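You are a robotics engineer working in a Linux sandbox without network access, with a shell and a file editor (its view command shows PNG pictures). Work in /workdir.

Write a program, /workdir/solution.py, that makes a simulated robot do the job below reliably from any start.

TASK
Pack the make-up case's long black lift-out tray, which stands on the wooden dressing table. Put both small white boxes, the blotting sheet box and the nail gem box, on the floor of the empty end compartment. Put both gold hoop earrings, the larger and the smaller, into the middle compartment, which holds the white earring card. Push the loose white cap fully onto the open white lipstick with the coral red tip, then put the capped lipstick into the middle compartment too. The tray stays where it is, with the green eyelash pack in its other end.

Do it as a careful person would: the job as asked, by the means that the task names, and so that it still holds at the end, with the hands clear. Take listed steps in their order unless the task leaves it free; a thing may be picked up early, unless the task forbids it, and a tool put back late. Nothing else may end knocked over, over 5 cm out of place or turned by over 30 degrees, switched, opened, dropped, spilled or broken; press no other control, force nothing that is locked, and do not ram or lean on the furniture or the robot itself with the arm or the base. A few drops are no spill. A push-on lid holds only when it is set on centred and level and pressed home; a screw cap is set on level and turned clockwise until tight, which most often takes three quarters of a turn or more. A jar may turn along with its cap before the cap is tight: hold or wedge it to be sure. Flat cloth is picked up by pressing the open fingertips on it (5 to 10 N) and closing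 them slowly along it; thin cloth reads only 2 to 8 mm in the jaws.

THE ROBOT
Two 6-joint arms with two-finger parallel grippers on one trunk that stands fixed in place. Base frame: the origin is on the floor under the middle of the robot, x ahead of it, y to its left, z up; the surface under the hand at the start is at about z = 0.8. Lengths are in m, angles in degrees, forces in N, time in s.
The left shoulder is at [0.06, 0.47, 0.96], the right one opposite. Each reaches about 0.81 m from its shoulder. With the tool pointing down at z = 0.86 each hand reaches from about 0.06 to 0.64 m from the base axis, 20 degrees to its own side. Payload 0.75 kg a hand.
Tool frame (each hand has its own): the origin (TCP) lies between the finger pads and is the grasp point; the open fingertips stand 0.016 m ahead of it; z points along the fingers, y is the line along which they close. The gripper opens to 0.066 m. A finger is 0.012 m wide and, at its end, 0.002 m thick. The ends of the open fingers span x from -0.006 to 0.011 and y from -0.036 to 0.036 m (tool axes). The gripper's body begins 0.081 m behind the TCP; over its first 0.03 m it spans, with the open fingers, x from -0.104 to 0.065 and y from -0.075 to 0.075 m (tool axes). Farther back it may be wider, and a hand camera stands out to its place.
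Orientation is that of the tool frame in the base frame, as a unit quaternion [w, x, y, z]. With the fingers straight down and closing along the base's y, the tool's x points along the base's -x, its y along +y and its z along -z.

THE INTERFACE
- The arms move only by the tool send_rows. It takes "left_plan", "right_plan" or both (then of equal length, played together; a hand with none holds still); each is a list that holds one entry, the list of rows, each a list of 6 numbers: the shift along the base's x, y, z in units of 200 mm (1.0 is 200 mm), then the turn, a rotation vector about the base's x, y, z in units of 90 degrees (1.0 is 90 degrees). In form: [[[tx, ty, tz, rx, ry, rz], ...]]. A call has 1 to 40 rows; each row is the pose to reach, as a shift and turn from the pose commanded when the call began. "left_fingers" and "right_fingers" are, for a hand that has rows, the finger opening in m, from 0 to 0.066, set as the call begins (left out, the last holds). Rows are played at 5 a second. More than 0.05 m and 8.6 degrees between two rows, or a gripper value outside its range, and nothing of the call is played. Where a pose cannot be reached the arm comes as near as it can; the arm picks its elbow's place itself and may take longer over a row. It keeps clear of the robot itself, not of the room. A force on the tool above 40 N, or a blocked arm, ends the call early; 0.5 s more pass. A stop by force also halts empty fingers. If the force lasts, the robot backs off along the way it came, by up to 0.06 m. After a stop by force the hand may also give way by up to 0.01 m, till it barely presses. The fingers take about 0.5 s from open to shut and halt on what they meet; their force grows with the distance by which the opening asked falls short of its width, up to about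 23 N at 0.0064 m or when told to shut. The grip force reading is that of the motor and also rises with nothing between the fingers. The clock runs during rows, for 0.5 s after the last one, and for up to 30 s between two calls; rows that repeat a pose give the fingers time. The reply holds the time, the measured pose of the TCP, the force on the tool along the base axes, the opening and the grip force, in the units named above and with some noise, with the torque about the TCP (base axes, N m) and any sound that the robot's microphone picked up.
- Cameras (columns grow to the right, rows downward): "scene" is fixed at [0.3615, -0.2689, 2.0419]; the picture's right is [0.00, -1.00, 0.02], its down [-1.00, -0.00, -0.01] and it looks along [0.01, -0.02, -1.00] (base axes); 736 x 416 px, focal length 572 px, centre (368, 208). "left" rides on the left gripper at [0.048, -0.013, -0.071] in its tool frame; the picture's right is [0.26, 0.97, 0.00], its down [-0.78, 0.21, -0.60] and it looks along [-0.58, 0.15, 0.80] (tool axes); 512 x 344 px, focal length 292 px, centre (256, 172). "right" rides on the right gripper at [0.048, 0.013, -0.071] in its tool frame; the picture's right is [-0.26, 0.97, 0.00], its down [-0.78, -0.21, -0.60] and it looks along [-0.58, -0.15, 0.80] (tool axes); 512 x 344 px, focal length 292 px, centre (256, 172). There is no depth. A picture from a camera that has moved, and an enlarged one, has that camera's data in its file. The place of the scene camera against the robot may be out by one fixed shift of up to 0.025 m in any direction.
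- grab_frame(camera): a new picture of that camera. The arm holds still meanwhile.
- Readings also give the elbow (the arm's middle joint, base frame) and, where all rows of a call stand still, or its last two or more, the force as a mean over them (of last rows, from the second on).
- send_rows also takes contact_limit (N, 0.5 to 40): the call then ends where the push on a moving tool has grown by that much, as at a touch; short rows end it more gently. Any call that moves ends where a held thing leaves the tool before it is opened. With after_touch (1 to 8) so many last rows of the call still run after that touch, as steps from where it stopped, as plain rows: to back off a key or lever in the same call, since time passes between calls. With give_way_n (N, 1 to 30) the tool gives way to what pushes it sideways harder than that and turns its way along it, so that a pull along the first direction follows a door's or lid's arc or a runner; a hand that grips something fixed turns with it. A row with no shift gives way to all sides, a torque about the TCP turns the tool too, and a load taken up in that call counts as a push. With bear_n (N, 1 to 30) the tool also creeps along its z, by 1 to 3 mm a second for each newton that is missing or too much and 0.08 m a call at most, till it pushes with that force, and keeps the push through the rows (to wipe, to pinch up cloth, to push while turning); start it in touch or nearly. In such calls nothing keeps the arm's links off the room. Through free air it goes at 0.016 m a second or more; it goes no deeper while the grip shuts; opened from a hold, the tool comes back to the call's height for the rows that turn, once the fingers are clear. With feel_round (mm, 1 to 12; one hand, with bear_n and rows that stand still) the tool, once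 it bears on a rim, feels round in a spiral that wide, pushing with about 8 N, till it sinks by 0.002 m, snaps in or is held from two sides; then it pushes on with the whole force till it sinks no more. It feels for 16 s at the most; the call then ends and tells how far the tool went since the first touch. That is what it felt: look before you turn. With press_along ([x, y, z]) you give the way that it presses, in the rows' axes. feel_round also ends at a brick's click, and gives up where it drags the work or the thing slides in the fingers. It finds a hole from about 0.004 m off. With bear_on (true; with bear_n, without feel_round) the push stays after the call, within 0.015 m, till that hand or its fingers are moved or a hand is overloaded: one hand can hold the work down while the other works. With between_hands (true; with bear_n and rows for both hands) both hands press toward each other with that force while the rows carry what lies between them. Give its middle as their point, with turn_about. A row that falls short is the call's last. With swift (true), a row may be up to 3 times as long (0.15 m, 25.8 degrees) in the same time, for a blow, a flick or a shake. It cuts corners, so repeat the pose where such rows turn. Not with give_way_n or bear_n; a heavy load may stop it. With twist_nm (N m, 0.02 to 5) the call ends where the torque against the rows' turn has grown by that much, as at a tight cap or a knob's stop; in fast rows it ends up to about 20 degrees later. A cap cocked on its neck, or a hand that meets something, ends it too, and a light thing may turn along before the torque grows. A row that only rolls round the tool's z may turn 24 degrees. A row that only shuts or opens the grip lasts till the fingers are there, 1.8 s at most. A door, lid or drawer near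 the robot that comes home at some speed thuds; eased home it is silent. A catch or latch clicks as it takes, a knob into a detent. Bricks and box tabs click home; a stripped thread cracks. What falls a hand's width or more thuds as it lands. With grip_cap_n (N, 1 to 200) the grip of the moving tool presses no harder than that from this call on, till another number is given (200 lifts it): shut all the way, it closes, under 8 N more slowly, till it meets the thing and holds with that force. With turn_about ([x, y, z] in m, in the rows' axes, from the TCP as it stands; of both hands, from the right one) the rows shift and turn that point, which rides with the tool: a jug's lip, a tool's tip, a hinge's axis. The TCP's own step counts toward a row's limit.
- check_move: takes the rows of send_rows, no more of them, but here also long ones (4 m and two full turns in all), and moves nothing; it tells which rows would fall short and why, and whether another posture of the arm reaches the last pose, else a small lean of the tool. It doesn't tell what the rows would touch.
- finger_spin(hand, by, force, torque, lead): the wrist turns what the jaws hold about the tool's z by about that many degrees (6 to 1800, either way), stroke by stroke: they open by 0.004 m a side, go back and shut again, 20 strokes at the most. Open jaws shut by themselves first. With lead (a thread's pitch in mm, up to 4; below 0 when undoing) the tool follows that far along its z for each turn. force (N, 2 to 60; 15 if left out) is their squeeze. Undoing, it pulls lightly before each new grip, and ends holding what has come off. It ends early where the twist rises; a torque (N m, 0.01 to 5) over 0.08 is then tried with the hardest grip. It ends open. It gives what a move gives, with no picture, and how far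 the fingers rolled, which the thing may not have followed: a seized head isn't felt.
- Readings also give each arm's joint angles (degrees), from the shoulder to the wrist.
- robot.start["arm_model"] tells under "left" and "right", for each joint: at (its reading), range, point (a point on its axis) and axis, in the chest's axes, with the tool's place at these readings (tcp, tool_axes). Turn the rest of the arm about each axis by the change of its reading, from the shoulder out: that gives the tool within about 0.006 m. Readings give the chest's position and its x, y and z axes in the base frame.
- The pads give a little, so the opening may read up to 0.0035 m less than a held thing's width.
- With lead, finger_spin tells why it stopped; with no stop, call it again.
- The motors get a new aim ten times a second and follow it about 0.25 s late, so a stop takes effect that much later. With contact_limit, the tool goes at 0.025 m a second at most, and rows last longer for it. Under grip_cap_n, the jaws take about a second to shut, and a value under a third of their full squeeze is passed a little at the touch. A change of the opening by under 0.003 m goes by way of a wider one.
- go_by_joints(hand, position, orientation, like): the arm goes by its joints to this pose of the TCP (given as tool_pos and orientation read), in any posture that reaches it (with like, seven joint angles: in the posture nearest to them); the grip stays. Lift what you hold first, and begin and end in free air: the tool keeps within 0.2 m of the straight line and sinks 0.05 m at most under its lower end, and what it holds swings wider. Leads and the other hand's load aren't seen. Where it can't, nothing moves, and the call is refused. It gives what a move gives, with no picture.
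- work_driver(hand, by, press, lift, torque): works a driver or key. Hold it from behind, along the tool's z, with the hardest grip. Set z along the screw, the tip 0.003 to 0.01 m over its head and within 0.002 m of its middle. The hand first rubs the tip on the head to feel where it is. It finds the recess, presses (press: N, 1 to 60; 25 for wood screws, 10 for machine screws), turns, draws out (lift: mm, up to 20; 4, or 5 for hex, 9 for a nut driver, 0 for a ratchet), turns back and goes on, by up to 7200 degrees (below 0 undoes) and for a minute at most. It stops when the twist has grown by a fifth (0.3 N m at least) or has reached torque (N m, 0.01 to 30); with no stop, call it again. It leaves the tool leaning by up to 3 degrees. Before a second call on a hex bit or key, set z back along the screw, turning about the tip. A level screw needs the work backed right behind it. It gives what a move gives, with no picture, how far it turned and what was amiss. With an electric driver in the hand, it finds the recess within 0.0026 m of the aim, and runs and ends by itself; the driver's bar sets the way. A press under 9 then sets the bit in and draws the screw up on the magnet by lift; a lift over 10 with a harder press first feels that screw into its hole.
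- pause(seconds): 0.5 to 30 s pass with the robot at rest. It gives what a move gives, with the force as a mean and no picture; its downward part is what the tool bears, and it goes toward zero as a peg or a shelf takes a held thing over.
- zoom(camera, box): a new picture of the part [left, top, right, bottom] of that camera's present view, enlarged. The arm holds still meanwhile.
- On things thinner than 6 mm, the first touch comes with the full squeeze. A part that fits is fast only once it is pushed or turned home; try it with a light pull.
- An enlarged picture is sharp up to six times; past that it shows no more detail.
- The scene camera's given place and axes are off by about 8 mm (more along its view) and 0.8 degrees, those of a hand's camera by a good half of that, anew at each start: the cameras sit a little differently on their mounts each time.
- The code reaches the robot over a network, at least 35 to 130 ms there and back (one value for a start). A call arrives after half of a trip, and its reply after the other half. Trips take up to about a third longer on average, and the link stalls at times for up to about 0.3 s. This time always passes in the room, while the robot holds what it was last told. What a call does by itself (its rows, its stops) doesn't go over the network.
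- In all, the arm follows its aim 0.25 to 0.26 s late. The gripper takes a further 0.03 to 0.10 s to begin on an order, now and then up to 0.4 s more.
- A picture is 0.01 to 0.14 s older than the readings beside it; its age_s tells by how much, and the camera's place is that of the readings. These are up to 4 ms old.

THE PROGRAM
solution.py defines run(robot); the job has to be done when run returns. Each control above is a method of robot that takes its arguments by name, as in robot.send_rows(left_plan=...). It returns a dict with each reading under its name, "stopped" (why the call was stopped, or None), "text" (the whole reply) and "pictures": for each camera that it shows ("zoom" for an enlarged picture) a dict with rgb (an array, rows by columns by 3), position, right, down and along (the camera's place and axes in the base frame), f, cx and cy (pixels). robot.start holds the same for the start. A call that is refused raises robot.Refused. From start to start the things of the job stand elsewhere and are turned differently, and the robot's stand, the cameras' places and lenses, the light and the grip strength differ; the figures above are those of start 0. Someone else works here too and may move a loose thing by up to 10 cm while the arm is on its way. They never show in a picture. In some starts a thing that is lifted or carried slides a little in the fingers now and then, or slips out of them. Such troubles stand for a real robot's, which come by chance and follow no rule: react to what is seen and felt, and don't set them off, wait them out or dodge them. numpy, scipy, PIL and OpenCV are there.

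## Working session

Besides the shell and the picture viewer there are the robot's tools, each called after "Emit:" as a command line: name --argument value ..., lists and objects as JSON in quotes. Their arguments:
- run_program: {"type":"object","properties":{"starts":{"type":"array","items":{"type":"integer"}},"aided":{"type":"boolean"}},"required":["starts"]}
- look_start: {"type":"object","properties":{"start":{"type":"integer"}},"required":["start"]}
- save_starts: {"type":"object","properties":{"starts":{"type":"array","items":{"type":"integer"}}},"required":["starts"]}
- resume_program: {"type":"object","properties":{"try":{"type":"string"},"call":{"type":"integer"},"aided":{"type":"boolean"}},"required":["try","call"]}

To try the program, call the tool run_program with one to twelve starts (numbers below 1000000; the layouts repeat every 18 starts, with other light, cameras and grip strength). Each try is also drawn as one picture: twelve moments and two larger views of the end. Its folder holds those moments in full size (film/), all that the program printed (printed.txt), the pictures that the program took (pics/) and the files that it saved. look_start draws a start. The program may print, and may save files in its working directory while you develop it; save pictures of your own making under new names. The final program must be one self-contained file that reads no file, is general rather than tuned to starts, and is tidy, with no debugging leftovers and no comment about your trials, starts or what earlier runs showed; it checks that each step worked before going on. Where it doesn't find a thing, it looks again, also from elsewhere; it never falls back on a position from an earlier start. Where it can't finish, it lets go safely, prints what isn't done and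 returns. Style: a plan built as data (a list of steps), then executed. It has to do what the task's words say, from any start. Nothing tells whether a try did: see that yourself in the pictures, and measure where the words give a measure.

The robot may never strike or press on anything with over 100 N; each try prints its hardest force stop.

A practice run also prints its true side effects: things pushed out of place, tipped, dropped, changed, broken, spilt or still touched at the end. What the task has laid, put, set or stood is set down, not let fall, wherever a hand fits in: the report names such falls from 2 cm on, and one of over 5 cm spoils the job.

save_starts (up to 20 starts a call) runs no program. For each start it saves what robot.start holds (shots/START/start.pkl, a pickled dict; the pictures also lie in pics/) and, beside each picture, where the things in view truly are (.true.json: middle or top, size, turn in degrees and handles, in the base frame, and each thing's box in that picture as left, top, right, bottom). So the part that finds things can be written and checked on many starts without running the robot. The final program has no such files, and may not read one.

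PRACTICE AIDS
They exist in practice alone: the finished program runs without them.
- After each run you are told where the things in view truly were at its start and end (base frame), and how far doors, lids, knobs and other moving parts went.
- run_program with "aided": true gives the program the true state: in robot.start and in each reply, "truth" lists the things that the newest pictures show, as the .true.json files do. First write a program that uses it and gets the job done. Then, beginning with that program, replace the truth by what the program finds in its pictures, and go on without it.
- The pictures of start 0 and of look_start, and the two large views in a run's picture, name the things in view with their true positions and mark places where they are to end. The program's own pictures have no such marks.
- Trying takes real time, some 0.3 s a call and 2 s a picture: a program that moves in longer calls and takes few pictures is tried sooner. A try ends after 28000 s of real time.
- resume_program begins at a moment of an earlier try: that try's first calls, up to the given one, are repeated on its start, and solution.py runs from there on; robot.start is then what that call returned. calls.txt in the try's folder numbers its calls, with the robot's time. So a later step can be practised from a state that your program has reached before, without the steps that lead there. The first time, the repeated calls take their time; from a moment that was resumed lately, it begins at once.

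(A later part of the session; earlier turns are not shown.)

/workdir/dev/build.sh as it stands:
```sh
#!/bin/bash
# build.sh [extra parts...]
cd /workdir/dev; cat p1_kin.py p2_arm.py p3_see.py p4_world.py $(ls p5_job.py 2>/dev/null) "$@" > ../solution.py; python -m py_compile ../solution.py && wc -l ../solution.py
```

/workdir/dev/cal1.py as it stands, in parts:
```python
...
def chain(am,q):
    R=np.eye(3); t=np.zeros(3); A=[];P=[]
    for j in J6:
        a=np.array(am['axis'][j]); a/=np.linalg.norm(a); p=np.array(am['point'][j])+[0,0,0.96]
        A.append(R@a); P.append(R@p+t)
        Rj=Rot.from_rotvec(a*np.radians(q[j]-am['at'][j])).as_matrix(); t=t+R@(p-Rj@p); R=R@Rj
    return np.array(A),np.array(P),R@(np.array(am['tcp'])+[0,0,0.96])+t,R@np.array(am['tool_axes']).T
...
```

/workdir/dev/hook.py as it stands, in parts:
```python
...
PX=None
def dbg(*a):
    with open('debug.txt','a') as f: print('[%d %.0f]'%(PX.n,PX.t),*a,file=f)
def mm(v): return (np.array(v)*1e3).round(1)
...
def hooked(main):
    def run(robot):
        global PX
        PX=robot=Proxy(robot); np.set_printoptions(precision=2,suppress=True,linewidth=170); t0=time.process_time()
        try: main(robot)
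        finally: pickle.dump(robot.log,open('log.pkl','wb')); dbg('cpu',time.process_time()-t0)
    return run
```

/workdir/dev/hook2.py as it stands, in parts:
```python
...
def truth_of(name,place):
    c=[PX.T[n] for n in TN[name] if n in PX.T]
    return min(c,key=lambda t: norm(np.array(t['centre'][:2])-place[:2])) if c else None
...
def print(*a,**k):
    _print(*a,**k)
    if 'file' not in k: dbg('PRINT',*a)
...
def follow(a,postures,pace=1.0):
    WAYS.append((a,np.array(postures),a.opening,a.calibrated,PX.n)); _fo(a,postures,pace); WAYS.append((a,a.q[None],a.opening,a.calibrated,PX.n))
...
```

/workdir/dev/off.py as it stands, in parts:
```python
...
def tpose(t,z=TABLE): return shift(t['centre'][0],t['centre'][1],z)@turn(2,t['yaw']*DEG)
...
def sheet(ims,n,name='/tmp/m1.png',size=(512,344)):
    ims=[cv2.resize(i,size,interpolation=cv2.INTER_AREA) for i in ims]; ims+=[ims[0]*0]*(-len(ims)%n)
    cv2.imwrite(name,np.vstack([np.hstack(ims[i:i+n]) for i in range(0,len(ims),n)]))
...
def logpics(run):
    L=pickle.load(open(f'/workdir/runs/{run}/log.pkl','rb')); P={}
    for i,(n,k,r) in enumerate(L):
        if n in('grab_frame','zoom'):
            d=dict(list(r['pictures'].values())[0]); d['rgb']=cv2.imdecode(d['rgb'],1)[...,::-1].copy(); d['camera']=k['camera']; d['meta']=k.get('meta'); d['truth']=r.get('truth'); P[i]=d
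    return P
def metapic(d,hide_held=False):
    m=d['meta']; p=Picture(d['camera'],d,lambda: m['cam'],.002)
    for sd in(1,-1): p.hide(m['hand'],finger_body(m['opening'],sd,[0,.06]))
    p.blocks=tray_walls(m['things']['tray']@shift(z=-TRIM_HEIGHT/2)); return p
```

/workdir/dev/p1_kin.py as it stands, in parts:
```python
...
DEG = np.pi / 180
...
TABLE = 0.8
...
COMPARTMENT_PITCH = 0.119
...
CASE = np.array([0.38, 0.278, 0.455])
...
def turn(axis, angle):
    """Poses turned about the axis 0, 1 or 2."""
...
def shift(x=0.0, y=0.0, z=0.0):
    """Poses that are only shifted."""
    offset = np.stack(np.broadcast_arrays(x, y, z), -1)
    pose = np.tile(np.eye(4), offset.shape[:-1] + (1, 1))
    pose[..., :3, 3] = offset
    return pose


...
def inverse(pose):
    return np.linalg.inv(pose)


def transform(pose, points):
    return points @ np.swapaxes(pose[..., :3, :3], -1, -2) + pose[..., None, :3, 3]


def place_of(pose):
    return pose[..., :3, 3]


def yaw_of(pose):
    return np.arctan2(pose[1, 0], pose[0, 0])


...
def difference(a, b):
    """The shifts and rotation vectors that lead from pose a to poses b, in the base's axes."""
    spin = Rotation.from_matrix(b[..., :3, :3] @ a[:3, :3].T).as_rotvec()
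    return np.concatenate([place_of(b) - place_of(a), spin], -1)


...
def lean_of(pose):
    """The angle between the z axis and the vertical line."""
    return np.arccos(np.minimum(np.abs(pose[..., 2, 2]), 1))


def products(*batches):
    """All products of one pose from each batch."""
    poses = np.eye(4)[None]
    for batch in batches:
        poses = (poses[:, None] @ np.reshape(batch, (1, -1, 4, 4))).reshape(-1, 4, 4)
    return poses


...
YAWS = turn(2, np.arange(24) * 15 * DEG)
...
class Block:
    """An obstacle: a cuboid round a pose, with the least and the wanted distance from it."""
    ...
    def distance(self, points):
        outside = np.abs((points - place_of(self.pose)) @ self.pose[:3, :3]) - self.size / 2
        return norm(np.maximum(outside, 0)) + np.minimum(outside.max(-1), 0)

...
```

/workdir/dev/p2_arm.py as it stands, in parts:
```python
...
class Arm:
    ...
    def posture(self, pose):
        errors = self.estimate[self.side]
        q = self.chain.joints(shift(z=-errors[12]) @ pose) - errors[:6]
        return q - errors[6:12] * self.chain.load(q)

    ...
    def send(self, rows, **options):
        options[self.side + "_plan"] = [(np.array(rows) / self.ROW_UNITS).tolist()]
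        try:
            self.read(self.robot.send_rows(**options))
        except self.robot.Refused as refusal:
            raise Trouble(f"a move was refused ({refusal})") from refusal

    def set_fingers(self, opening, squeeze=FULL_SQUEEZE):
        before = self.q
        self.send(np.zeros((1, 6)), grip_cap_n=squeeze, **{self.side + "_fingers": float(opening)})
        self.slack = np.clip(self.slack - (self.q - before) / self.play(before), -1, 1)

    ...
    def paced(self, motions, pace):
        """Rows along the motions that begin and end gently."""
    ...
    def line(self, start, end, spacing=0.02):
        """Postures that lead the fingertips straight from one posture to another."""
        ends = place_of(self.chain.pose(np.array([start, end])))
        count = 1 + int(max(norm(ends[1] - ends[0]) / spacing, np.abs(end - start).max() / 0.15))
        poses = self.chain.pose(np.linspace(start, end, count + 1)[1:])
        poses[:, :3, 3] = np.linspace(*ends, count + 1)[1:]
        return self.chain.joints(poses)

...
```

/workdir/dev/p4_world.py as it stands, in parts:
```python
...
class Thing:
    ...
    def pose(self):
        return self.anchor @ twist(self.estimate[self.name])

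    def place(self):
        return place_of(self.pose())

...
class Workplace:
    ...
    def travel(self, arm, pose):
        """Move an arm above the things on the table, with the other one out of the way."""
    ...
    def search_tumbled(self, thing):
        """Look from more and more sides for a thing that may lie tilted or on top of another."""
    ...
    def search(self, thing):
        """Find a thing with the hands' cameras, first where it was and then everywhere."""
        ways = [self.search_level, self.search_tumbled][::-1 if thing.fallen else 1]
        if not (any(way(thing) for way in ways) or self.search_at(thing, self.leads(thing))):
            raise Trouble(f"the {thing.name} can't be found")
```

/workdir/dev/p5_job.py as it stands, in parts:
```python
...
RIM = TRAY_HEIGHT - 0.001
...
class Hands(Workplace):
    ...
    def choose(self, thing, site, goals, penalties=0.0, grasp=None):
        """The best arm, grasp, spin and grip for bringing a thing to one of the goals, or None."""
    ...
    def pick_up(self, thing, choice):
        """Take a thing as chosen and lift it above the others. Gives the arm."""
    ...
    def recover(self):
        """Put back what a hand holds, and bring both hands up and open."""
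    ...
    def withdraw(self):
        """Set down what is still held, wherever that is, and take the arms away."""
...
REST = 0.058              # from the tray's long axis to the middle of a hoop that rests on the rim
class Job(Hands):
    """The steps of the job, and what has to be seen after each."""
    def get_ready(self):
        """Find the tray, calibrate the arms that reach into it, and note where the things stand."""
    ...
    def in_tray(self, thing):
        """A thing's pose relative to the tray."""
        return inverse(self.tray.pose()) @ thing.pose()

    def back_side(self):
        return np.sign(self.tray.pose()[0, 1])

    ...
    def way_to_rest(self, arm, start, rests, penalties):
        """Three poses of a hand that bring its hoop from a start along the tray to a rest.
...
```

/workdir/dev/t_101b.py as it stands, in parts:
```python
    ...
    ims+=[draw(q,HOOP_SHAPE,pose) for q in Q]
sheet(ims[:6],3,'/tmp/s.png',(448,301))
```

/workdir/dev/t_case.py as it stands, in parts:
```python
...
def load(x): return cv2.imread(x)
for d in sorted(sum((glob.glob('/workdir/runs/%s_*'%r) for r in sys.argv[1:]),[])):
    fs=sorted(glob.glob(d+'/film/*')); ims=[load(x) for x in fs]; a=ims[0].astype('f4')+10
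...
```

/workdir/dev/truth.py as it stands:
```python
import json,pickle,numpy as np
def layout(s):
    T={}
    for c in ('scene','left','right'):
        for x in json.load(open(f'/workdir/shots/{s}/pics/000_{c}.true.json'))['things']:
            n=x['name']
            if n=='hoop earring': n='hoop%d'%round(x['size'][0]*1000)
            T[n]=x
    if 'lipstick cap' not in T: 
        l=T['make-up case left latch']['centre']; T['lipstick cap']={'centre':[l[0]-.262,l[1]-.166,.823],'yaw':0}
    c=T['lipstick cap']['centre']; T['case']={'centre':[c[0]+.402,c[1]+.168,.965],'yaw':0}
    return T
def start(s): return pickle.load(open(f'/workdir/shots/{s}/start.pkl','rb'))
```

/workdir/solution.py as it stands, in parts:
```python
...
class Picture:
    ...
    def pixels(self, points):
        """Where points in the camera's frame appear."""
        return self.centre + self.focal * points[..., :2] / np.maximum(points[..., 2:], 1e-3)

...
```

```bash
cd /workdir/dev; cat sim2.sh; cat sim.py | cut -c1-260 | head -70; sed -n '/^class Arm/,/def send/p' p2_arm.py
```

```text
#!/bin/bash
(python sim.py 'range(0,9)' "$@" > /tmp/s1.txt 2>&1 &  python sim.py 'range(9,18)' "$@" > /tmp/s2.txt 2>&1; wait); cat /tmp/s1.txt /tmp/s2.txt | sed 's/While trying to//; s/ | /|/g' | cut -c1-260
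"""logic-level simulation: perfect kinematics, truth instead of vision"""
from off import *
import off
exec(open('/workdir/dev/p5_job.py').read())
from truth import *
from fake import Fake
NAMES=dict(zip(['first box','second box','first hoop','second hoop','cap','lipstick'],['blotting sheet box','nail gem box','hoop60','hoop62','lipstick cap','lipstick']))
refine_case=lambda p,c: c
off.refine_case=refine_case
ROUTE=Arm.route
def simulate(s,seed=0,jitter=0.0,verbose=False):
    rng=np.random.default_rng(seed); T=layout(s); rob=Fake(s); log=[]
    Arm.PLAY=np.full(6,1e-6); Arm.PLAY_BY_LOAD=Arm.SAG_BY_LOAD=np.zeros(6); Arm.learn_play=lambda *a: None
    names=dict(NAMES)
    if seed%2: names['first box'],names['second box']=names['second box'],names['first box']
    if seed//2%2: names['first hoop'],names['second hoop']=names['second hoop'],names['first hoop']
    true={n:tpose(T[t]) for n,t in names.items()}; tray=tpose(T['lift-out tray']); true['tray']=tray; true['earring card']=tpose(T.get('earring card',T['lift-out tray']),FLOOR)
    case=tpose(T['case'])@shift(z=.2275)
    if jitter:
        n=list(names)[rng.integers(6)]
        for _ in range(100):
            a=rng.uniform(0,7); p=shift(jitter*np.cos(a),jitter*np.sin(a))@true[n]; r=.045 if 'box' in n else .03 if 'hoop' in n else .012
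            if Block(tray,np.r_[TRAY_OUTER,.1]).distance(place_of(p))>r+.01 and Block(case,CASE).distance(place_of(p))>r+.01 and p[0,3]>T['lipstick cap']['centre'][0]-.06+r and all(norm(place_of(p)-place_of(true[m]))>r+.05 for m in names if m!=n): true[n]=p; l
    class J(Job):
        def find_tray(j):
            j.case=case; j.tray.assume(tray,.001)
            for a in j.arms: j.park(a)
        def place_case(j): pass
        def study_fingers(j,*a): return True
        def study_card(j,arm,shun): j.card.assume(true['earring card'],.001); j.go_and_see([arm],*j.top_views(MIDDLE,[.2])); return [(arm.first_picture,arm.q)]
        def spot(j,thing,pic,place,*a): return Sighting(true[thing.name],None,1,1)
        def leads(j,thing): yield place_of(true[thing.name])
        def holds(j,arm): return True
        def best_goal(j,arm,site,*a):
            r=Job.best_goal(j,arm,site,*a)
            if 0: log.append('g%s d%.0f'%((place_of(r)[:2]*1e3).round(),1e3*j.card.block().distance(place_of(site.pose()@r@inverse(arm.hold)))))
            return r
        def note_slide(j,arm): pass
        def release(j,arm): t=arm.held; Job.release(j,arm); true[t.name]=t.pose()
        def push_box_aside(j,b): Job.push_box_aside(j,b); true[b.name]=shift(*rng.normal(0,.0007,2))@b.pose()
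        def pick_up(j,t,c):
            if c: log.append('%s%.0f'%(c[0].side[0],lean_of(c[3])/DEG))
            j.w=GRASPS[t.shape].width; return Job.pick_up(j,t,c)
    j=J(rob)
    def route(a,goal,blocks,cargo):
        P=ROUTE(a,goal,blocks,cargo); X=a.chain.pose(np.r_[[a.q],P])[:,0,3]; o=X[[0,-1]].min()-X.min(); f=room(a.chain,P,a.opening,blocks[1:2],cargo)[:,0].min() if len(blocks)>2 else 1
        g=room(a.chain,P,a.opening,blocks,cargo).min(0)
        if g.min()<0 and verbose: log.append('NEG %s %s'%(a.held and a.held.name,g))
        if a.held and 'hoop' in a.held.name and abs(goal-a.q)[5]>100*DEG: log.append('ROLL %.0f'%((goal-a.q)[5]/DEG))
        if a.held and o>.03: log.append('OVER %s %.0f/%.0f roll %.0f'%(a.held.name,o*1e3,X.min()*1e3,(goal-a.q)[5]/DEG))
        if f<.45: log.append('TIGHT %s %.2f ends %s'%(a.held and a.held.name,f,room(a.chain,np.array([a.q,goal]),a.opening,blocks[1:2],cargo)[:,0]))
        return P
    Arm.route=route
    for st in PLAN: st.action=getattr(J,st.action.__name__)
    def observe(t,pic,*a,**k): return not (t.shape is LIPSTICK_SHAPE and any('snap' in a.sounds for a in j.arms))
    Thing.observe=observe
    def setf(a,o,*q): a.opening_=max(o,getattr(j,'w',0)) if o==0 else o; a.opening=a.opening_; rob.r=dict(rob.r); rob.r[a.side+'_opening']=a.opening
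    Arm.set_fingers=setf
    def press(a,f): a.sounds='snap'
    Arm.press=press
    G=globals(); G['print']=lambda *a: log.append(' '.join(map(str,a))); G['Job_']=Job
    t0=time.time(); j.get_ready(); log.append('ready '+''.join(a.side[0] for a in j.ready_arms)); ok=not execute(j,PLAN)
    for a in j.arms: j.park(a)
    del G['print']; print(s,seed,'OK' if ok else 'FAIL','t=%.0f'%rob.t,'cpu %.0f'%(time.time()-t0),' | '.join(l[:120] for l in log),flush=True)
if __name__=='__main__':
    for s in eval(sys.argv[1]):
        for seed in eval(sys.argv[2]): simulate(s,seed,float(sys.argv[3]) if len(sys.argv)>3 else 0,len(sys.argv)>4)
class Arm:
    """One arm. Poses are true ones; postures are the joint angles as they are read.

    Its errors are an offset and a sag for each joint, a height, and its camera's shift and turn.
    Friction lets each joint trail its aim by up to its play; its slack is the share of that
    by which it trails now. The aims allow for it, and the play is learnt as joints turn back.
    """

    ERRORS = np.r_[np.full(6, 1.8 * DEG), np.full(6, 0.5 * DEG), 0.002,
                   np.full(3, 0.005), np.full(3, 0.5 * DEG)]
    PLAY = np.array([0.18, 0.1, 0.42, 0.25, 0.25, 0.18]) * DEG
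    PLAY_BY_LOAD = np.array([0, 1.1, 0, 0, 0, 0]) * DEG
    SAG_BY_LOAD = np.array([0, 1.4, 0, 0, 0, 0]) * DEG
    STILL = np.array([0.02, 0.04, 0.04, 0.06, 0.06, 0.15]) * DEG
    STIFFNESS = np.array([43, 265, 280, 10, 37, 10])    # N m / rad
    ROW_UNITS = np.array([0.2, 0.2, 0.2, 90 * DEG, 90 * DEG, 90 * DEG])
    ROW_SHIFT, ROW_TURN = 0.047, 8.2 * DEG
    STAGE = 0.012
    TOUCH = 0.002    # how far the aim may lie below a hand that is held up

    def __init__(self, robot, side, estimate):
        self.robot, self.side, self.estimate = robot, side, estimate
        estimate.restart(side, self.ERRORS)
        self.chain = Chain(robot.start["arm_model"][side], np.array(robot.start["chest position"]))
        self.friction, self.slack, self.sounds = np.ones(6), np.zeros(6), ""
        self.read(robot.start)
        self.first_picture = robot.start["pictures"][side]
        self.given_mount = inverse(self.chain.pose(self.q)) @ camera_pose(self.first_picture)
        self.calibrated = False
        self.held, self.hold = None, None

    def read(self, reply):
        tool, quaternion = shift(*reply[self.side + "_tool_pos"]), reply[self.side + "_orientation"]
        tool[:3, :3] = Rotation.from_quat(np.roll(quaternion, -1)).as_matrix()
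        self.q = self.chain.joints(tool @ shift(*TIP))
        self.opening = reply[self.side + "_opening"]
        self.sounds += reply.get("heard") or ""
        self.reply = reply

    def pose(self, q=None):
        q = self.q if q is None else q
        errors = self.estimate[self.side]
        bent = q + errors[:6] + errors[6:12] * self.chain.load(q)
        return shift(z=errors[12]) @ self.chain.pose(bent)

    def posture(self, pose):
        errors = self.estimate[self.side]
        q = self.chain.joints(shift(z=-errors[12]) @ pose) - errors[:6]
        return q - errors[6:12] * self.chain.load(q)

    def mount(self):
        """The camera's pose in the hand."""
        return self.given_mount @ twist(self.estimate[self.side][13:])

    def send(self, rows, **options):
```

```bash
cd /workdir/dev; cat > /tmp/gap.py <<'E'
import sys; sys.path.insert(0,'/workdir/dev')
from off import *
from truth import *
for s in range(18):
    T=layout(s); tray=tpose(T['lift-out tray']); case=Block(tpose(T['case'])@shift(z=.2275),CASE); sd=np.sign(tray[0,1])
    P=transform(tray,np.array([[a,sd*.0715,.05] for a in(-.178,-.12,-.06,0,.06,.12,.178)]))
    print(s,(case.distance(P)*1e3).round(), 'front edge x %.3f'%transform(tray,np.array([[a,-sd*.0715,0] for a in(-.178,.178)]))[:,0].min())
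E
python /tmp/gap.py
cat > x_land.py <<'E'

def experiment(robot):
    job=Job(robot); job.get_ready(); st=robot.start
    rng=np.random.default_rng(int(abs(st['left_tool_pos'][0])*1e4)+int(abs(st['right_contact_force'][0])*10)+5)
    def landed(hoop,key):
        t=PX.T[key]; tr=PX.T['lift-out tray']; T=shift(*tr['centre'][:2],TABLE)@turn(2,yaw_of(job.tray.pose())); p=transform(inverse(T),np.array([t['centre']]))[0]*[1,job.back_side(),1]
        return t,p
    for hoop in (job.things['first hoop'],job.things['second hoop']):
        key=tname_(truth_of(hoop.name,hoop.place()))
        for k in range(4):
            try:
                if k: job.search(hoop)
                dividers = np.array([-1, 1]) * COMPARTMENT_PITCH / 2
                rests = products(shift(dividers, job.back_side() * REST, RIM), YAWS)
                start = np.clip(job.in_tray(hoop)[0, 3], -0.21, 0.21); penalties = 50 * np.abs(rests[:, 0, 3] - start)
                job.tried=[]; arm = job.pick_up(hoop, job.choose(hoop, job.tray, rests, penalties))
                start=rng.choice([-.17,.17]); penalties = 50 * np.abs(rests[:, 0, 3] - start)
                a,b,rest = job.way_to_rest(arm, start, rests, penalties)
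                job.travel(arm,a); ps=arm.line(arm.q,arm.posture(b),.004); n=int(len(ps)*rng.uniform(.1,.8)); arm.follow(ps[:n+1])
                at=mm(place_of(inverse(job.tray.pose())@arm.pose()@arm.hold)*[1,job.back_side(),1])
                motions=difference(arm.chain.pose(arm.q),arm.chain.pose(ps[n:]))
                arm.send(arm.paced(motions,1.0),**{arm.side+'_fingers':.008}); arm.set_fingers(0); job.recover(); robot.pause(seconds=2)
                dbg('DROPPED',key,at); found=job.search_tumbled(hoop); t,p=landed(hoop,key)
                dbg('LANDED',key,'from',at,'to',mm(p),'tilt',t['tilt'],'found',found,'%.0f'%(lean_of(hoop.pose())/DEG))
                if t['tilt']>55: break
            except Trouble as e:
                dbg('GAVE UP',e); job.recover()
                if 'left the tool' not in str(e): break
    job.withdraw()
def tname_(t): return 'hoop%d'%round(t['size'][0]*1000)
run=hooked(experiment)
E
./build.sh hook.py hook2.py x_land.py
```

```text
0 [108. 114. 121. 127. 137. 166. 208.] front edge x 0.244
1 [ 96.  63.  67.  76.  86.  95. 104.] front edge x 0.237
2 [ 96.  75.  87. 103. 118. 134. 149.] front edge x 0.195
3 [149. 133. 117. 100.  84.  77. 106.] front edge x 0.245
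4 [140.  90.  58.  49.  41.  32.  24.] front edge x 0.266
5 [135.  87.  61.  61.  61.  61.  61.] front edge x 0.278
6 [130. 116. 101.  87.  72.  71. 108.] front edge x 0.214
7 [126. 127. 128. 130. 132. 152. 189.] front edge x 0.256
8 [135.  87.  61.  60.  60.  60.  60.] front edge x 0.329
9 [ 96.  95.  94.  93.  91.  93. 118.] front edge x 0.243
10 [ 72.  55.  74.  93. 113. 132. 151.] front edge x 0.195
11 [ 78.  53.  65.  77.  90. 102. 114.] front edge x 0.278
12 [112.  88.  89.  94.  98. 102. 106.] front edge x 0.283
13 [178. 138. 115. 114. 115. 116. 117.] front edge x 0.272
14 [118.  91.  89.  89.  89.  89.  90.] front edge x 0.299
15 [197. 148. 109.  95. 107. 120. 133.] front edge x 0.209
16 [134. 135. 136. 138. 139. 147. 176.] front edge x 0.198
17 [92. 56. 53. 55. 56. 57. 58.] front edge x 0.281
2118 ../solution.py
```

Emit:
run_program --starts '[2,3,9,13,16,5]' --aided true

```text
start 2: the program ran to its end; ended at 374 s after 172 calls; force stops 0; side effects: hoop was dropped, not set down; hoop earring was let fall 5 cm into its place; hoop earring was let fall 6 cm into its place; picture: runs/043_start2/film.png
truly, at the start (base frame, m): blotting sheet box middle [0.294, 0.343, 0.811], turned 87.0 degrees; lift-out tray card compartment top [0.34, 0.146, 0.803], turned -105.0 degrees; nail gem box middle [0.449, 0.287, 0.811], turned -118.0 degrees; hoop earring middle [0.536, -0.309, 0.802], turned 24.0 degrees; hoop earring middle [0.48, 0.169, 0.802], turned -111.0 degrees; lipstick middle [0.457, -0.236, 0.833], turned -107.0 degrees; lipstick cap middle [0.27, -0.2, 0.823], turned -90.0 degrees; false eyelash pack middle [0.28, -0.084, 0.812], turned -103.0 degrees; lift-out tray middle [0.31, 0.031, 0.826], turned -105.0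 degrees; earring card middle [0.337, 0.024, 0.803], turned -91.0 degrees; make-up case left latch middle [0.532, -0.034, 1.267], turned to -0.0 degrees (shut 0.0, open 120.0); make-up case plain lid middle [0.672, -0.129, 1.139], turned to -0.0 degrees (shut 0.0, open 92.0); bronzer compact lid middle [0.54, 0.3, 0.813], turned to -0.0 degrees (shut 0.0, open 120.0); bronzer compact middle [0.54, 0.3, 0.804], turned -90.0 degrees; make-up case handle lid middle [0.672, 0.068, 1.14], turned to -0.0 degrees (shut 0.0, open 92.0); make-up case middle [0.672, -0.032, 0.965], turned 0.0 degrees
truly, at the end (base frame, m): blotting sheet box middle [0.294, 0.343, 0.811], turned 87.0 degrees; lift-out tray card compartment top [0.34, 0.146, 0.803], turned -105.0 degrees; nail gem box middle [0.449, 0.287, 0.811], turned -118.0 degrees; hoop earring middle [0.368, -0.066, 0.83], turned -131.0 degrees; lift-out tray jewellery compartment top [0.31, 0.031, 0.803], turned -105.0 degrees; hoop earring middle [0.423, 0.156, 0.829], turned -142.0 degrees; lipstick middle [0.457, -0.236, 0.833], turned -107.0 degrees; lipstick cap middle [0.27, -0.2, 0.823], turned -90.0 degrees; false eyelash pack middle [0.28, -0.084, 0.812], turned -103.0 degrees; lift-out tray middle [0.31, 0.031, 0.826], turned -105.0 degrees; earring card middle [0.337, 0.024, 0.803], turned -91.0 degrees
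truly, parts that move: make-up case left latch turns from 0 (shut) to 120 (open) degrees: -0 at the start, -0 to -0 on the way, -0 at the end; make-up case plain lid turns from 0 (shut) to 92 (open) degrees: -0 at the start, -0 to -0 on the way, -0 at the end; bronzer compact lid turns from 0 (shut) to 120 (open) degrees: -0 at the start, -0 to -0 on the way, -0 at the end; make-up case handle lid turns from 0 (shut) to 92 (open) degrees: -0 at the start, -0 to -0 on the way, -0 at the end

start 3: the program ran to its end; ended at 242 s after 119 calls; force stops 0; side effects: hoop was dropped, not set down; hoop was dropped, not set down; hoop earring was let fall 6 cm into its place; hoop earring was let fall 7 cm into its place; picture: runs/043_start3/film.png
truly, at the start (base frame, m): blotting sheet box middle [0.307, 0.357, 0.811], turned 18.0 degrees; lift-out tray card compartment top [0.331, -0.017, 0.803], turned 74.0 degrees; nail gem box middle [0.445, 0.397, 0.811], turned 150.0 degrees; hoop earring middle [0.633, -0.241, 0.802], turned 17.0 degrees; lift-out tray jewellery compartment top [0.363, 0.098, 0.803], turned 74.0 degrees; hoop earring middle [0.582, 0.266, 0.802], turned -95.0 degrees; lipstick middle [0.407, -0.278, 0.833], turned -69.0 degrees; lift-out tray middle [0.363, 0.098, 0.826], turned 74.0 degrees; earring card middle [0.336, 0.105, 0.803], turned 88.0 degrees; false eyelash pack middle [0.395, 0.213, 0.812], turned 76.0 degrees; lipstick cap middle [0.32, -0.15, 0.823], turned -90.0 degrees; make-up case left latch middle [0.582, 0.016, 1.267], turned to -0.0 degrees (shut 0.0, open 120.0); bronzer compact lid middle [0.59, 0.35, 0.813], turned to -0.0 degrees (shut 0.0, open 120.0); bronzer compact middle [0.59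, 0.35, 0.804], turned -90.0 degrees; make-up case handle lid middle [0.722, 0.118, 1.14], turned to -0.0 degrees (shut 0.0, open 92.0); make-up case upper plain-side tray middle [0.722, -0.043, 1.045], slid to 0.0 (shut 0.0, open 0.115)
truly, at the end (base frame, m): blotting sheet box middle [0.307, 0.357, 0.811], turned 18.0 degrees; lift-out tray card compartment top [0.331, -0.017, 0.803], turned 75.0 degrees; nail gem box middle [0.445, 0.397, 0.811], turned 150.0 degrees; hoop earring middle [0.396, -0.015, 0.832], turned 71.0 degrees; lift-out tray jewellery compartment top [0.363, 0.098, 0.803], turned 75.0 degrees; hoop earring middle [0.472, 0.186, 0.828], turned -101.0 degrees; lipstick middle [0.407, -0.278, 0.833], turned -69.0 degrees; lipstick cap middle [0.32, -0.15, 0.823], turned -90.0 degrees; earring card middle [0.336, 0.105, 0.803], turned 89.0 degrees; lift-out tray middle [0.363, 0.098, 0.826], turned 75.0 degrees; false eyelash pack middle [0.395, 0.213, 0.812], turned 77.0 degrees
truly, parts that move: make-up case left latch turns from 0 (shut) to 120 (open) degrees: -0 at the start, -0 to -0 on the way, -0 at the end; bronzer compact lid turns from 0 (shut) to 120 (open) degrees: -0 at the start, -0 to -0 on the way, -0 at the end; make-up case handle lid turns from 0 (shut) to 92 (open) degrees: -0 at the start, -0 to -0 on the way, -0 at the end; make-up case upper plain-side tray slides from 0 (shut) to 115 (open) mm: 0 at the start, 0 to 0 on the way, 0 at the end; make-up case plain lid turns from 0 (shut) to 92 (open) degrees: -0 at the start, -0 to -0 on the way, -0 at the end

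start 9: the program ran to its end; ended at 178 s after 107 calls; force stops 1, the hardest at 40 N; side effects: none; picture: runs/043_start9/film.png
truly, at the start (base frame, m): blotting sheet box middle [0.321, 0.243, 0.811], turned 178.0 degrees; lift-out tray card compartment top [0.317, -0.161, 0.803], turned 89.0 degrees; nail gem box middle [0.342, 0.356, 0.811], turned 153.0 degrees; hoop earring middle [0.439, -0.336, 0.802], turned 64.0 degrees; lift-out tray jewellery compartment top [0.318, -0.042, 0.803], turned 89.0 degrees; hoop earring middle [0.435, 0.195, 0.802], turned -106.0 degrees; lipstick middle [0.348, -0.366, 0.833], turned 14.0 degrees; false eyelash pack middle [0.319, 0.077, 0.812], turned 91.0 degrees; lift-out tray middle [0.318, -0.042, 0.826], turned 89.0 degrees; earring card middle [0.29, -0.042, 0.803], turned 103.0 degrees; lipstick cap middle [0.27, -0.25, 0.823], turned -90.0 degrees; make-up case left latch middle [0.532, -0.084, 1.267], turned to -0.0 degrees (shut 0.0, open 120.0); make-up case handle lid middle [0.672, 0.018, 1.14], turned to -0.0 degrees (shut 0.0, open 92.0); bronzer compact lid middle [0.54, 0.25, 0.813], turned to -0.0 degrees (shut 0.0, open 120.0); bronzer compact middle [0.54, 0.25, 0.804], turned -90.0 degrees; make-up case upper plain-side tray middle [0.672, -0.143, 1.045], slid to 0.0 (shut 0.0, open 0.115)
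truly, at the end (base frame, m): blotting sheet box middle [0.321, 0.243, 0.811], turned 178.0 degrees; lift-out tray card compartment top [0.317, -0.161, 0.803], turned 89.0 degrees; nail gem box middle [0.342, 0.356, 0.811], turned 153.0 degrees; hoop earring middle [0.445, -0.335, 0.802], turned 60.0 degrees; lift-out tray jewellery compartment top [0.318, -0.042, 0.803], turned 89.0 degrees; hoop earring middle [0.432, 0.195, 0.802], turned -105.0 degrees; lipstick middle [0.348, -0.366, 0.833], turned 14.0 degrees; lipstick cap middle [0.27, -0.25, 0.823], turned -90.0 degrees; false eyelash pack middle [0.319, 0.077, 0.812], turned 91.0 degrees; earring card middle [0.29, -0.042, 0.803], turned 103.0 degrees; lift-out tray middle [0.318, -0.042, 0.826], turned 89.0 degrees
truly, parts that move: make-up case left latch turns from 0 (shut) to 120 (open) degrees: -0 at the start, -0 to -0 on the way, -0 at the end; make-up case handle lid turns from 0 (shut) to 92 (open) degrees: -0 at the start, -0 to -0 on the way, -0 at the end; bronzer compact lid turns from 0 (shut) to 120 (open) degrees: -0 at the start, -0 to -0 on the way, -0 at the end; make-up case upper plain-side tray slides from 0 (shut) to 115 (open) mm: 0 at the start, 0 to 0 on the way, 0 at the end; make-up case plain lid turns from 0 (shut) to 92 (open) degrees: -0 at the start, -0 to -0 on the way, -0 at the end

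start 13: the program ran to its end; ended at 277 s after 141 calls; force stops 0; side effects: none; picture: runs/043_start13/film.png
truly, at the start (base frame, m): blotting sheet box middle [0.319, 0.188, 0.811], turned -11.0 degrees; lift-out tray card compartment top [0.35, 0.039, 0.803], turned -91.0 degrees; nail gem box middle [0.427, 0.18, 0.811], turned -178.0 degrees; hoop earring middle [0.614, -0.471, 0.802], turned -24.0 degrees; lift-out tray jewellery compartment top [0.347, -0.08, 0.803], turned -91.0 degrees; hoop earring middle [0.498, 0.017, 0.802], turned -12.0 degrees; lipstick middle [0.35, -0.501, 0.833], turned 129.0 degrees; lift-out tray middle [0.347, -0.08, 0.826], turned -91.0 degrees; earring card middle [0.375, -0.081, 0.803], turned -77.0 degrees; lipstick cap middle [0.32, -0.35, 0.823], turned -90.0 degrees; false eyelash pack middle [0.344, -0.199, 0.812], turned -89.0 degrees; make-up case left latch middle [0.582, -0.184, 1.267], turned to -0.0 degrees (shut 0.0, open 120.0); make-up case plain lid middle [0.722, -0.279, 1.139], turned to -0.0 degrees (shut 0.0, open 92.0); bronzer compact lid middle [0.59, 0.15, 0.813], turned to -0.0 degrees (shut 0.0, open 120.0); bronzer compact middle [0.59, 0.15, 0.804], turned -90.0 degrees
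truly, at the end (base frame, m): blotting sheet box middle [0.319, 0.188, 0.811], turned -11.0 degrees; lift-out tray card compartment top [0.35, 0.039, 0.803], turned -91.0 degrees; nail gem box middle [0.427, 0.18, 0.811], turned -178.0 degrees; hoop earring middle [0.52, -0.37, 0.802], turned 89.0 degrees; lift-out tray jewellery compartment top [0.347, -0.08, 0.803], turned -91.0 degrees; hoop earring middle [0.504, 0.018, 0.802], turned -7.0 degrees; lipstick middle [0.35, -0.501, 0.833], turned 129.0 degrees; false eyelash pack middle [0.344, -0.199, 0.812], turned -89.0 degrees; lipstick cap middle [0.32, -0.35, 0.823], turned -90.0 degrees; lift-out tray middle [0.347, -0.08, 0.826], turned -91.0 degrees; earring card middle [0.375, -0.081, 0.803], turned -77.0 degrees
truly, parts that move: make-up case left latch turns from 0 (shut) to 120 (open) degrees: -0 at the start, -0 to -0 on the way, -0 at the end; make-up case plain lid turns from 0 (shut) to 92 (open) degrees: -0 at the start, -0 to -0 on the way, -0 at the end; bronzer compact lid turns from 0 (shut) to 120 (open) degrees: -0 at the start, -0 to -0 on the way, -0 at the end; make-up case handle lid turns from 0 (shut) to 92 (open) degrees: -0 at the start, -0 to -0 on the way, -0 at the end; make-up case handle turns from 0 (shut) to 88 (open) degrees: 0 at the start, 0 to 0 on the way, 0 at the end

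start 16: the program ran to its end; ended at 155 s after 93 calls; force stops 0; side effects: none; picture: runs/043_start16/film.png
truly, at the start (base frame, m): blotting sheet box middle [0.347, 0.307, 0.811], turned -38.0 degrees; lift-out tray card compartment top [0.275, -0.186, 0.803], turned 91.0 degrees; nail gem box middle [0.36, 0.175, 0.811], turned -76.0 degrees; hoop earring middle [0.345, -0.318, 0.802], turned -78.0 degrees; lift-out tray jewellery compartment top [0.273, -0.067, 0.803], turned 91.0 degrees; hoop earring middle [0.452, 0.209, 0.802], turned 162.0 degrees; lipstick middle [0.401, -0.244, 0.833], turned 24.0 degrees; false eyelash pack middle [0.271, 0.052, 0.812], turned 93.0 degrees; lipstick cap middle [0.27, -0.3, 0.823], turned -90.0 degrees; lift-out tray middle [0.273, -0.067, 0.826], turned 91.0 degrees; earring card middle [0.245, -0.068, 0.803], turned 105.0 degrees; make-up case left latch middle [0.532, -0.134, 1.267], turned to -0.0 degrees (shut 0.0, open 120.0); make-up case plain lid middle [0.672, -0.229, 1.139], turned to -0.0 degrees (shut 0.0, open 92.0); bronzer compact lid middle [0.54, 0.2, 0.813], turned to -0.0 degrees (shut 0.0, open 120.0); bronzer compact middle [0.54, 0.2, 0.804], turned -90.0 degrees; make-up case handle lid middle [0.672, -0.032, 1.14], turned to -0.0 degrees (shut 0.0, open 92.0)
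truly, at the end (base frame, m): blotting sheet box middle [0.347, 0.307, 0.811], turned -38.0 degrees; lift-out tray card compartment top [0.275, -0.186, 0.803], turned 91.0 degrees; nail gem box middle [0.36, 0.175, 0.811], turned -76.0 degrees; hoop earring middle [0.425, -0.368, 0.802], turned -71.0 degrees; lift-out tray jewellery compartment top [0.273, -0.067, 0.803], turned 91.0 degrees; hoop earring middle [0.45, 0.21, 0.802], turned 166.0 degrees; lipstick middle [0.401, -0.244, 0.833], turned 24.0 degrees; lipstick cap middle [0.27, -0.3, 0.823], turned -90.0 degrees; earring card middle [0.245, -0.068, 0.803], turned 105.0 degrees; lift-out tray middle [0.273, -0.067, 0.826], turned 91.0 degrees; false eyelash pack middle [0.271, 0.052, 0.812], turned 93.0 degrees
truly, parts that move: make-up case left latch turns from 0 (shut) to 120 (open) degrees: -0 at the start, -0 to -0 on the way, -0 at the end; make-up case plain lid turns from 0 (shut) to 92 (open) degrees: -0 at the start, -0 to -0 on the way, -0 at the end; bronzer compact lid turns from 0 (shut) to 120 (open) degrees: -0 at the start, -0 to -0 on the way, -0 at the end; make-up case handle lid turns from 0 (shut) to 92 (open) degrees: -0 at the start, -0 to -0 on the way, -0 at the end

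start 5: the program ran to its end; ended at 530 s after 245 calls; force stops 0; side effects: hoop earring was let fall 2 cm into its place; picture: runs/043_start5/film.png
truly, at the start (base frame, m): blotting sheet box middle [0.306, 0.246, 0.811], turned 115.0 degrees; lift-out tray card compartment top [0.35, 0.019, 0.803], turned -90.0 degrees; nail gem box middle [0.388, 0.141, 0.811], turned 106.0 degrees; hoop earring middle [0.443, -0.516, 0.802], turned -104.0 degrees; lift-out tray jewellery compartment top [0.35, -0.1, 0.803], turned -90.0 degrees; hoop earring middle [0.477, 0.06, 0.802], turned 86.0 degrees; lipstick middle [0.298, -0.389, 0.833], turned 104.0 degrees; lipstick cap middle [0.27, -0.35, 0.823], turned -90.0 degrees; lift-out tray middle [0.35, -0.1, 0.826], turned -90.0 degrees; earring card middle [0.378, -0.1, 0.803], turned -76.0 degrees; false eyelash pack middle [0.35, -0.219, 0.812], turned -88.0 degrees; bronzer compact lid middle [0.54, 0.15, 0.813], turned to -0.0 degrees (shut 0.0, open 120.0); bronzer compact middle [0.54, 0.15, 0.804], turned -90.0 degrees; make-up case left latch middle [0.532, -0.184, 1.267], turned to -0.0 degrees (shut 0.0, open 120.0); make-up case plain lid middle [0.672, -0.279, 1.139], turned to -0.0 degrees (shut 0.0, open 92.0); rinsing bowl middle [0.54, 0.29, 0.828], turned -90.0 degrees
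truly, at the end (base frame, m): blotting sheet box middle [0.306, 0.246, 0.811], turned 115.0 degrees; lift-out tray card compartment top [0.35, 0.019, 0.803], turned -90.0 degrees; nail gem box middle [0.388, 0.141, 0.811], turned 106.0 degrees; hoop earring middle [0.414, -0.251, 0.853], turned -24.0 degrees; lift-out tray jewellery compartment top [0.35, -0.1, 0.803], turned -90.0 degrees; hoop earring middle [0.476, 0.061, 0.802], turned 90.0 degrees; lipstick middle [0.298, -0.389, 0.833], turned 104.0 degrees; lipstick cap middle [0.27, -0.35, 0.823], turned -90.0 degrees; false eyelash pack middle [0.35, -0.219, 0.812], turned -88.0 degrees; lift-out tray middle [0.35, -0.1, 0.826], turned -90.0 degrees; earring card middle [0.378, -0.1, 0.803], turned -76.0 degrees
truly, parts that move: bronzer compact lid turns from 0 (shut) to 120 (open) degrees: -0 at the start, -0 to -0 on the way, -0 at the end; make-up case left latch turns from 0 (shut) to 120 (open) degrees: -0 at the start, -0 to -0 on the way, -0 at the end; make-up case plain lid turns from 0 (shut) to 92 (open) degrees: -0 at the start, -0 to -0 on the way, -0 at the end; make-up case handle lid turns from 0 (shut) to 92 (open) degrees: -0 at the start, -0 to -0 on the way, -0 at the end
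```

```bash
cd /workdir/runs; for d in 043_start*; do echo "== $d"; grep -h "LANDED\|GAVE UP\|STOP" $d/debug.txt | cut -c1-190; done; cmp /workdir/solution.py /workdir/clean_042.py
```

```text
== 043_start13
[70 133] GAVE UP the hand can't bring the first hoop to the tray
[94 172] STOP stopped in row 23 (right hand): the held thing left the tool; the commanded pose is now the measured one
[94 172] GAVE UP stopped in row 23 (right hand): the held thing left the tool; the commanded pose is now the measured one
[128 257] GAVE UP the hand can't bring the second hoop to the tray
== 043_start16
[68 120] GAVE UP the first hoop isn't seen where it was
[81 139] GAVE UP the hand can't bring the second hoop to the tray
== 043_start2
[100 190] LANDED hoop62 from [79.2 91.3 93.1] to [79.  80.8 30. ] tilt 71 found False 0
[128 249] LANDED hoop60 from [-86.   67.4  97. ] to [-83.9  63.8  53. ] tilt 6 found True 5
[171 355] LANDED hoop60 from [-147.7   86.3   95.2] to [-149.6   77.6   29. ] tilt 78 found False 0
== 043_start3
[92 180] LANDED hoop60 from [116.8  83.9  97.3] to [112.9  83.   28. ] tilt 72 found False 0
[118 232] LANDED hoop62 from [-90.2  65.8  94.2] to [-100.9   60.7   32. ] tilt 75 found True 76
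== 043_start5
[74 135] STOP stopped in row 9 (right hand): the held thing left the tool; the commanded pose is now the measured one
[74 135] GAVE UP stopped in row 9 (right hand): the held thing left the tool; the commanded pose is now the measured one
[109 197] LANDED hoop62 from [-114.6   66.7   93.4] to [-115.3   69.4   53. ] tilt 0 found True 3
[151 297] LANDED hoop62 from [153.8  62.   94.4] to [150.6  64.9  53. ] tilt 0 found False 0
[221 495] GAVE UP the first hoop can't be found
[233 512] GAVE UP the hand can't bring the second hoop to the tray
== 043_start9
[70 128] STOP stopped in row 1 (right hand): the force on the tool passed its limit at 40 N (the readings are from after the stop); the commanded pose is now the measured one
[71 130] GAVE UP the hand can't bring the first hoop to the tray
[95 162] GAVE UP the hand can't bring the second hoop to the traycmp: EOF on ‘/workdir/clean_042.py’ after byte 90130, line 1926
```

```bash
cd /workdir/dev; cp ../clean_042.py ../solution.py; cat > mkland.py <<'E'
from off import *
import re
S=[]
for d in sorted(sum([glob.glob('/workdir/runs/%s_*'%r) for r in sys.argv[1:]],[])):
    run=d.split('/')[-1]; P=logpics(run); n0=None
    for l in open(d+'/debug.txt'):
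        m=re.match(r'\[(\d+)',l)
        if not m: continue
        n=int(m[1])
        if 'DROPPED' in l: n0=n
        if 'LANDED' in l:
            key=l.split('LANDED ')[1].split()[0]; pics=[P[i] for i in range(n0,n+1) if i in P and P[i]['meta']]
            S.append(dict(run=run,truth=pics[-1]['meta']['truth'][key],pics=pics))
ims=[]
for i,s in enumerate(S):
    row=[]
    for d in s['pics']:
        p=metapic(d); m=d['meta']; c=np.array(s['truth']['centre']); c[:2]+=place_of(m['things']['tray'])[:2]-np.array(m['truth']['lift-out tray']['centre'][:2])
        u=p.pixels(transform(inverse(p.locate()),c[None]))[0].astype(int)
        im=cv2.copyMakeBorder(d['rgb'][...,::-1].copy(),200,200,200,200,0)[u[1]+130:u[1]+270,u[0]+130:u[0]+270]; im=cv2.resize(im,(180,180),interpolation=cv2.INTER_CUBIC)
        cv2.putText(im,'%d t%d %s'%(i,s['truth']['tilt'],d['camera'][0]),(3,14),0,.5,(255,255,0),1); row.append(im)
    ims+=(row+[row[0]*0]*7)[:7]
    for d in s['pics']: d['rgb']=cv2.imencode('.jpg',d['rgb'][...,::-1],[1,97])[1]
pickle.dump(S,open('/tmp/land.pkl','wb')); print(len(S)); sheet(ims,7,'/tmp/s.png',(180,180))
E
python mkland.py 043; ls -la /tmp/fall.pkl; sed -n '/^\[6[5-9] \|^\[7[01] /p' ../runs/043_start9/debug.txt | cut -c1-200
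```

```text
7
-rw-r--r-- 1 agent agent 19944054 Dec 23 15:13 /tmp/fall.pkl
[65 122]   obs right first hoop OK 1.19/0.79 moved [-0.2 -0.1  0. ] at [ 441.6 -336.8  800. ] err [ 2.6 -0.8 -1.3] tyaw 64 yaw 0 ttilt 0 lean 0
[69 127]     lower [0.5 0.6 3.7] [ 0.2 -0.4 -0.2] z 799.7 F [4.9, 3.2, 14.4]
[70 128] STOP stopped in row 1 (right hand): the force on the tool passed its limit at 40 N (the readings are from after the stop); the commanded pose is now the measured one
[70 128]     fingers 0 -> 0.0043 0.4 z 799.8
[71 130]   hold first hoop 0.0041 err [ 2.5 -0.9 97.4] tyaw 60 yaw 105 ttilt 0 tilt 0 vs 0
[71 130] GAVE UP the hand can't bring the first hoop to the tray
[71 130] recover
```

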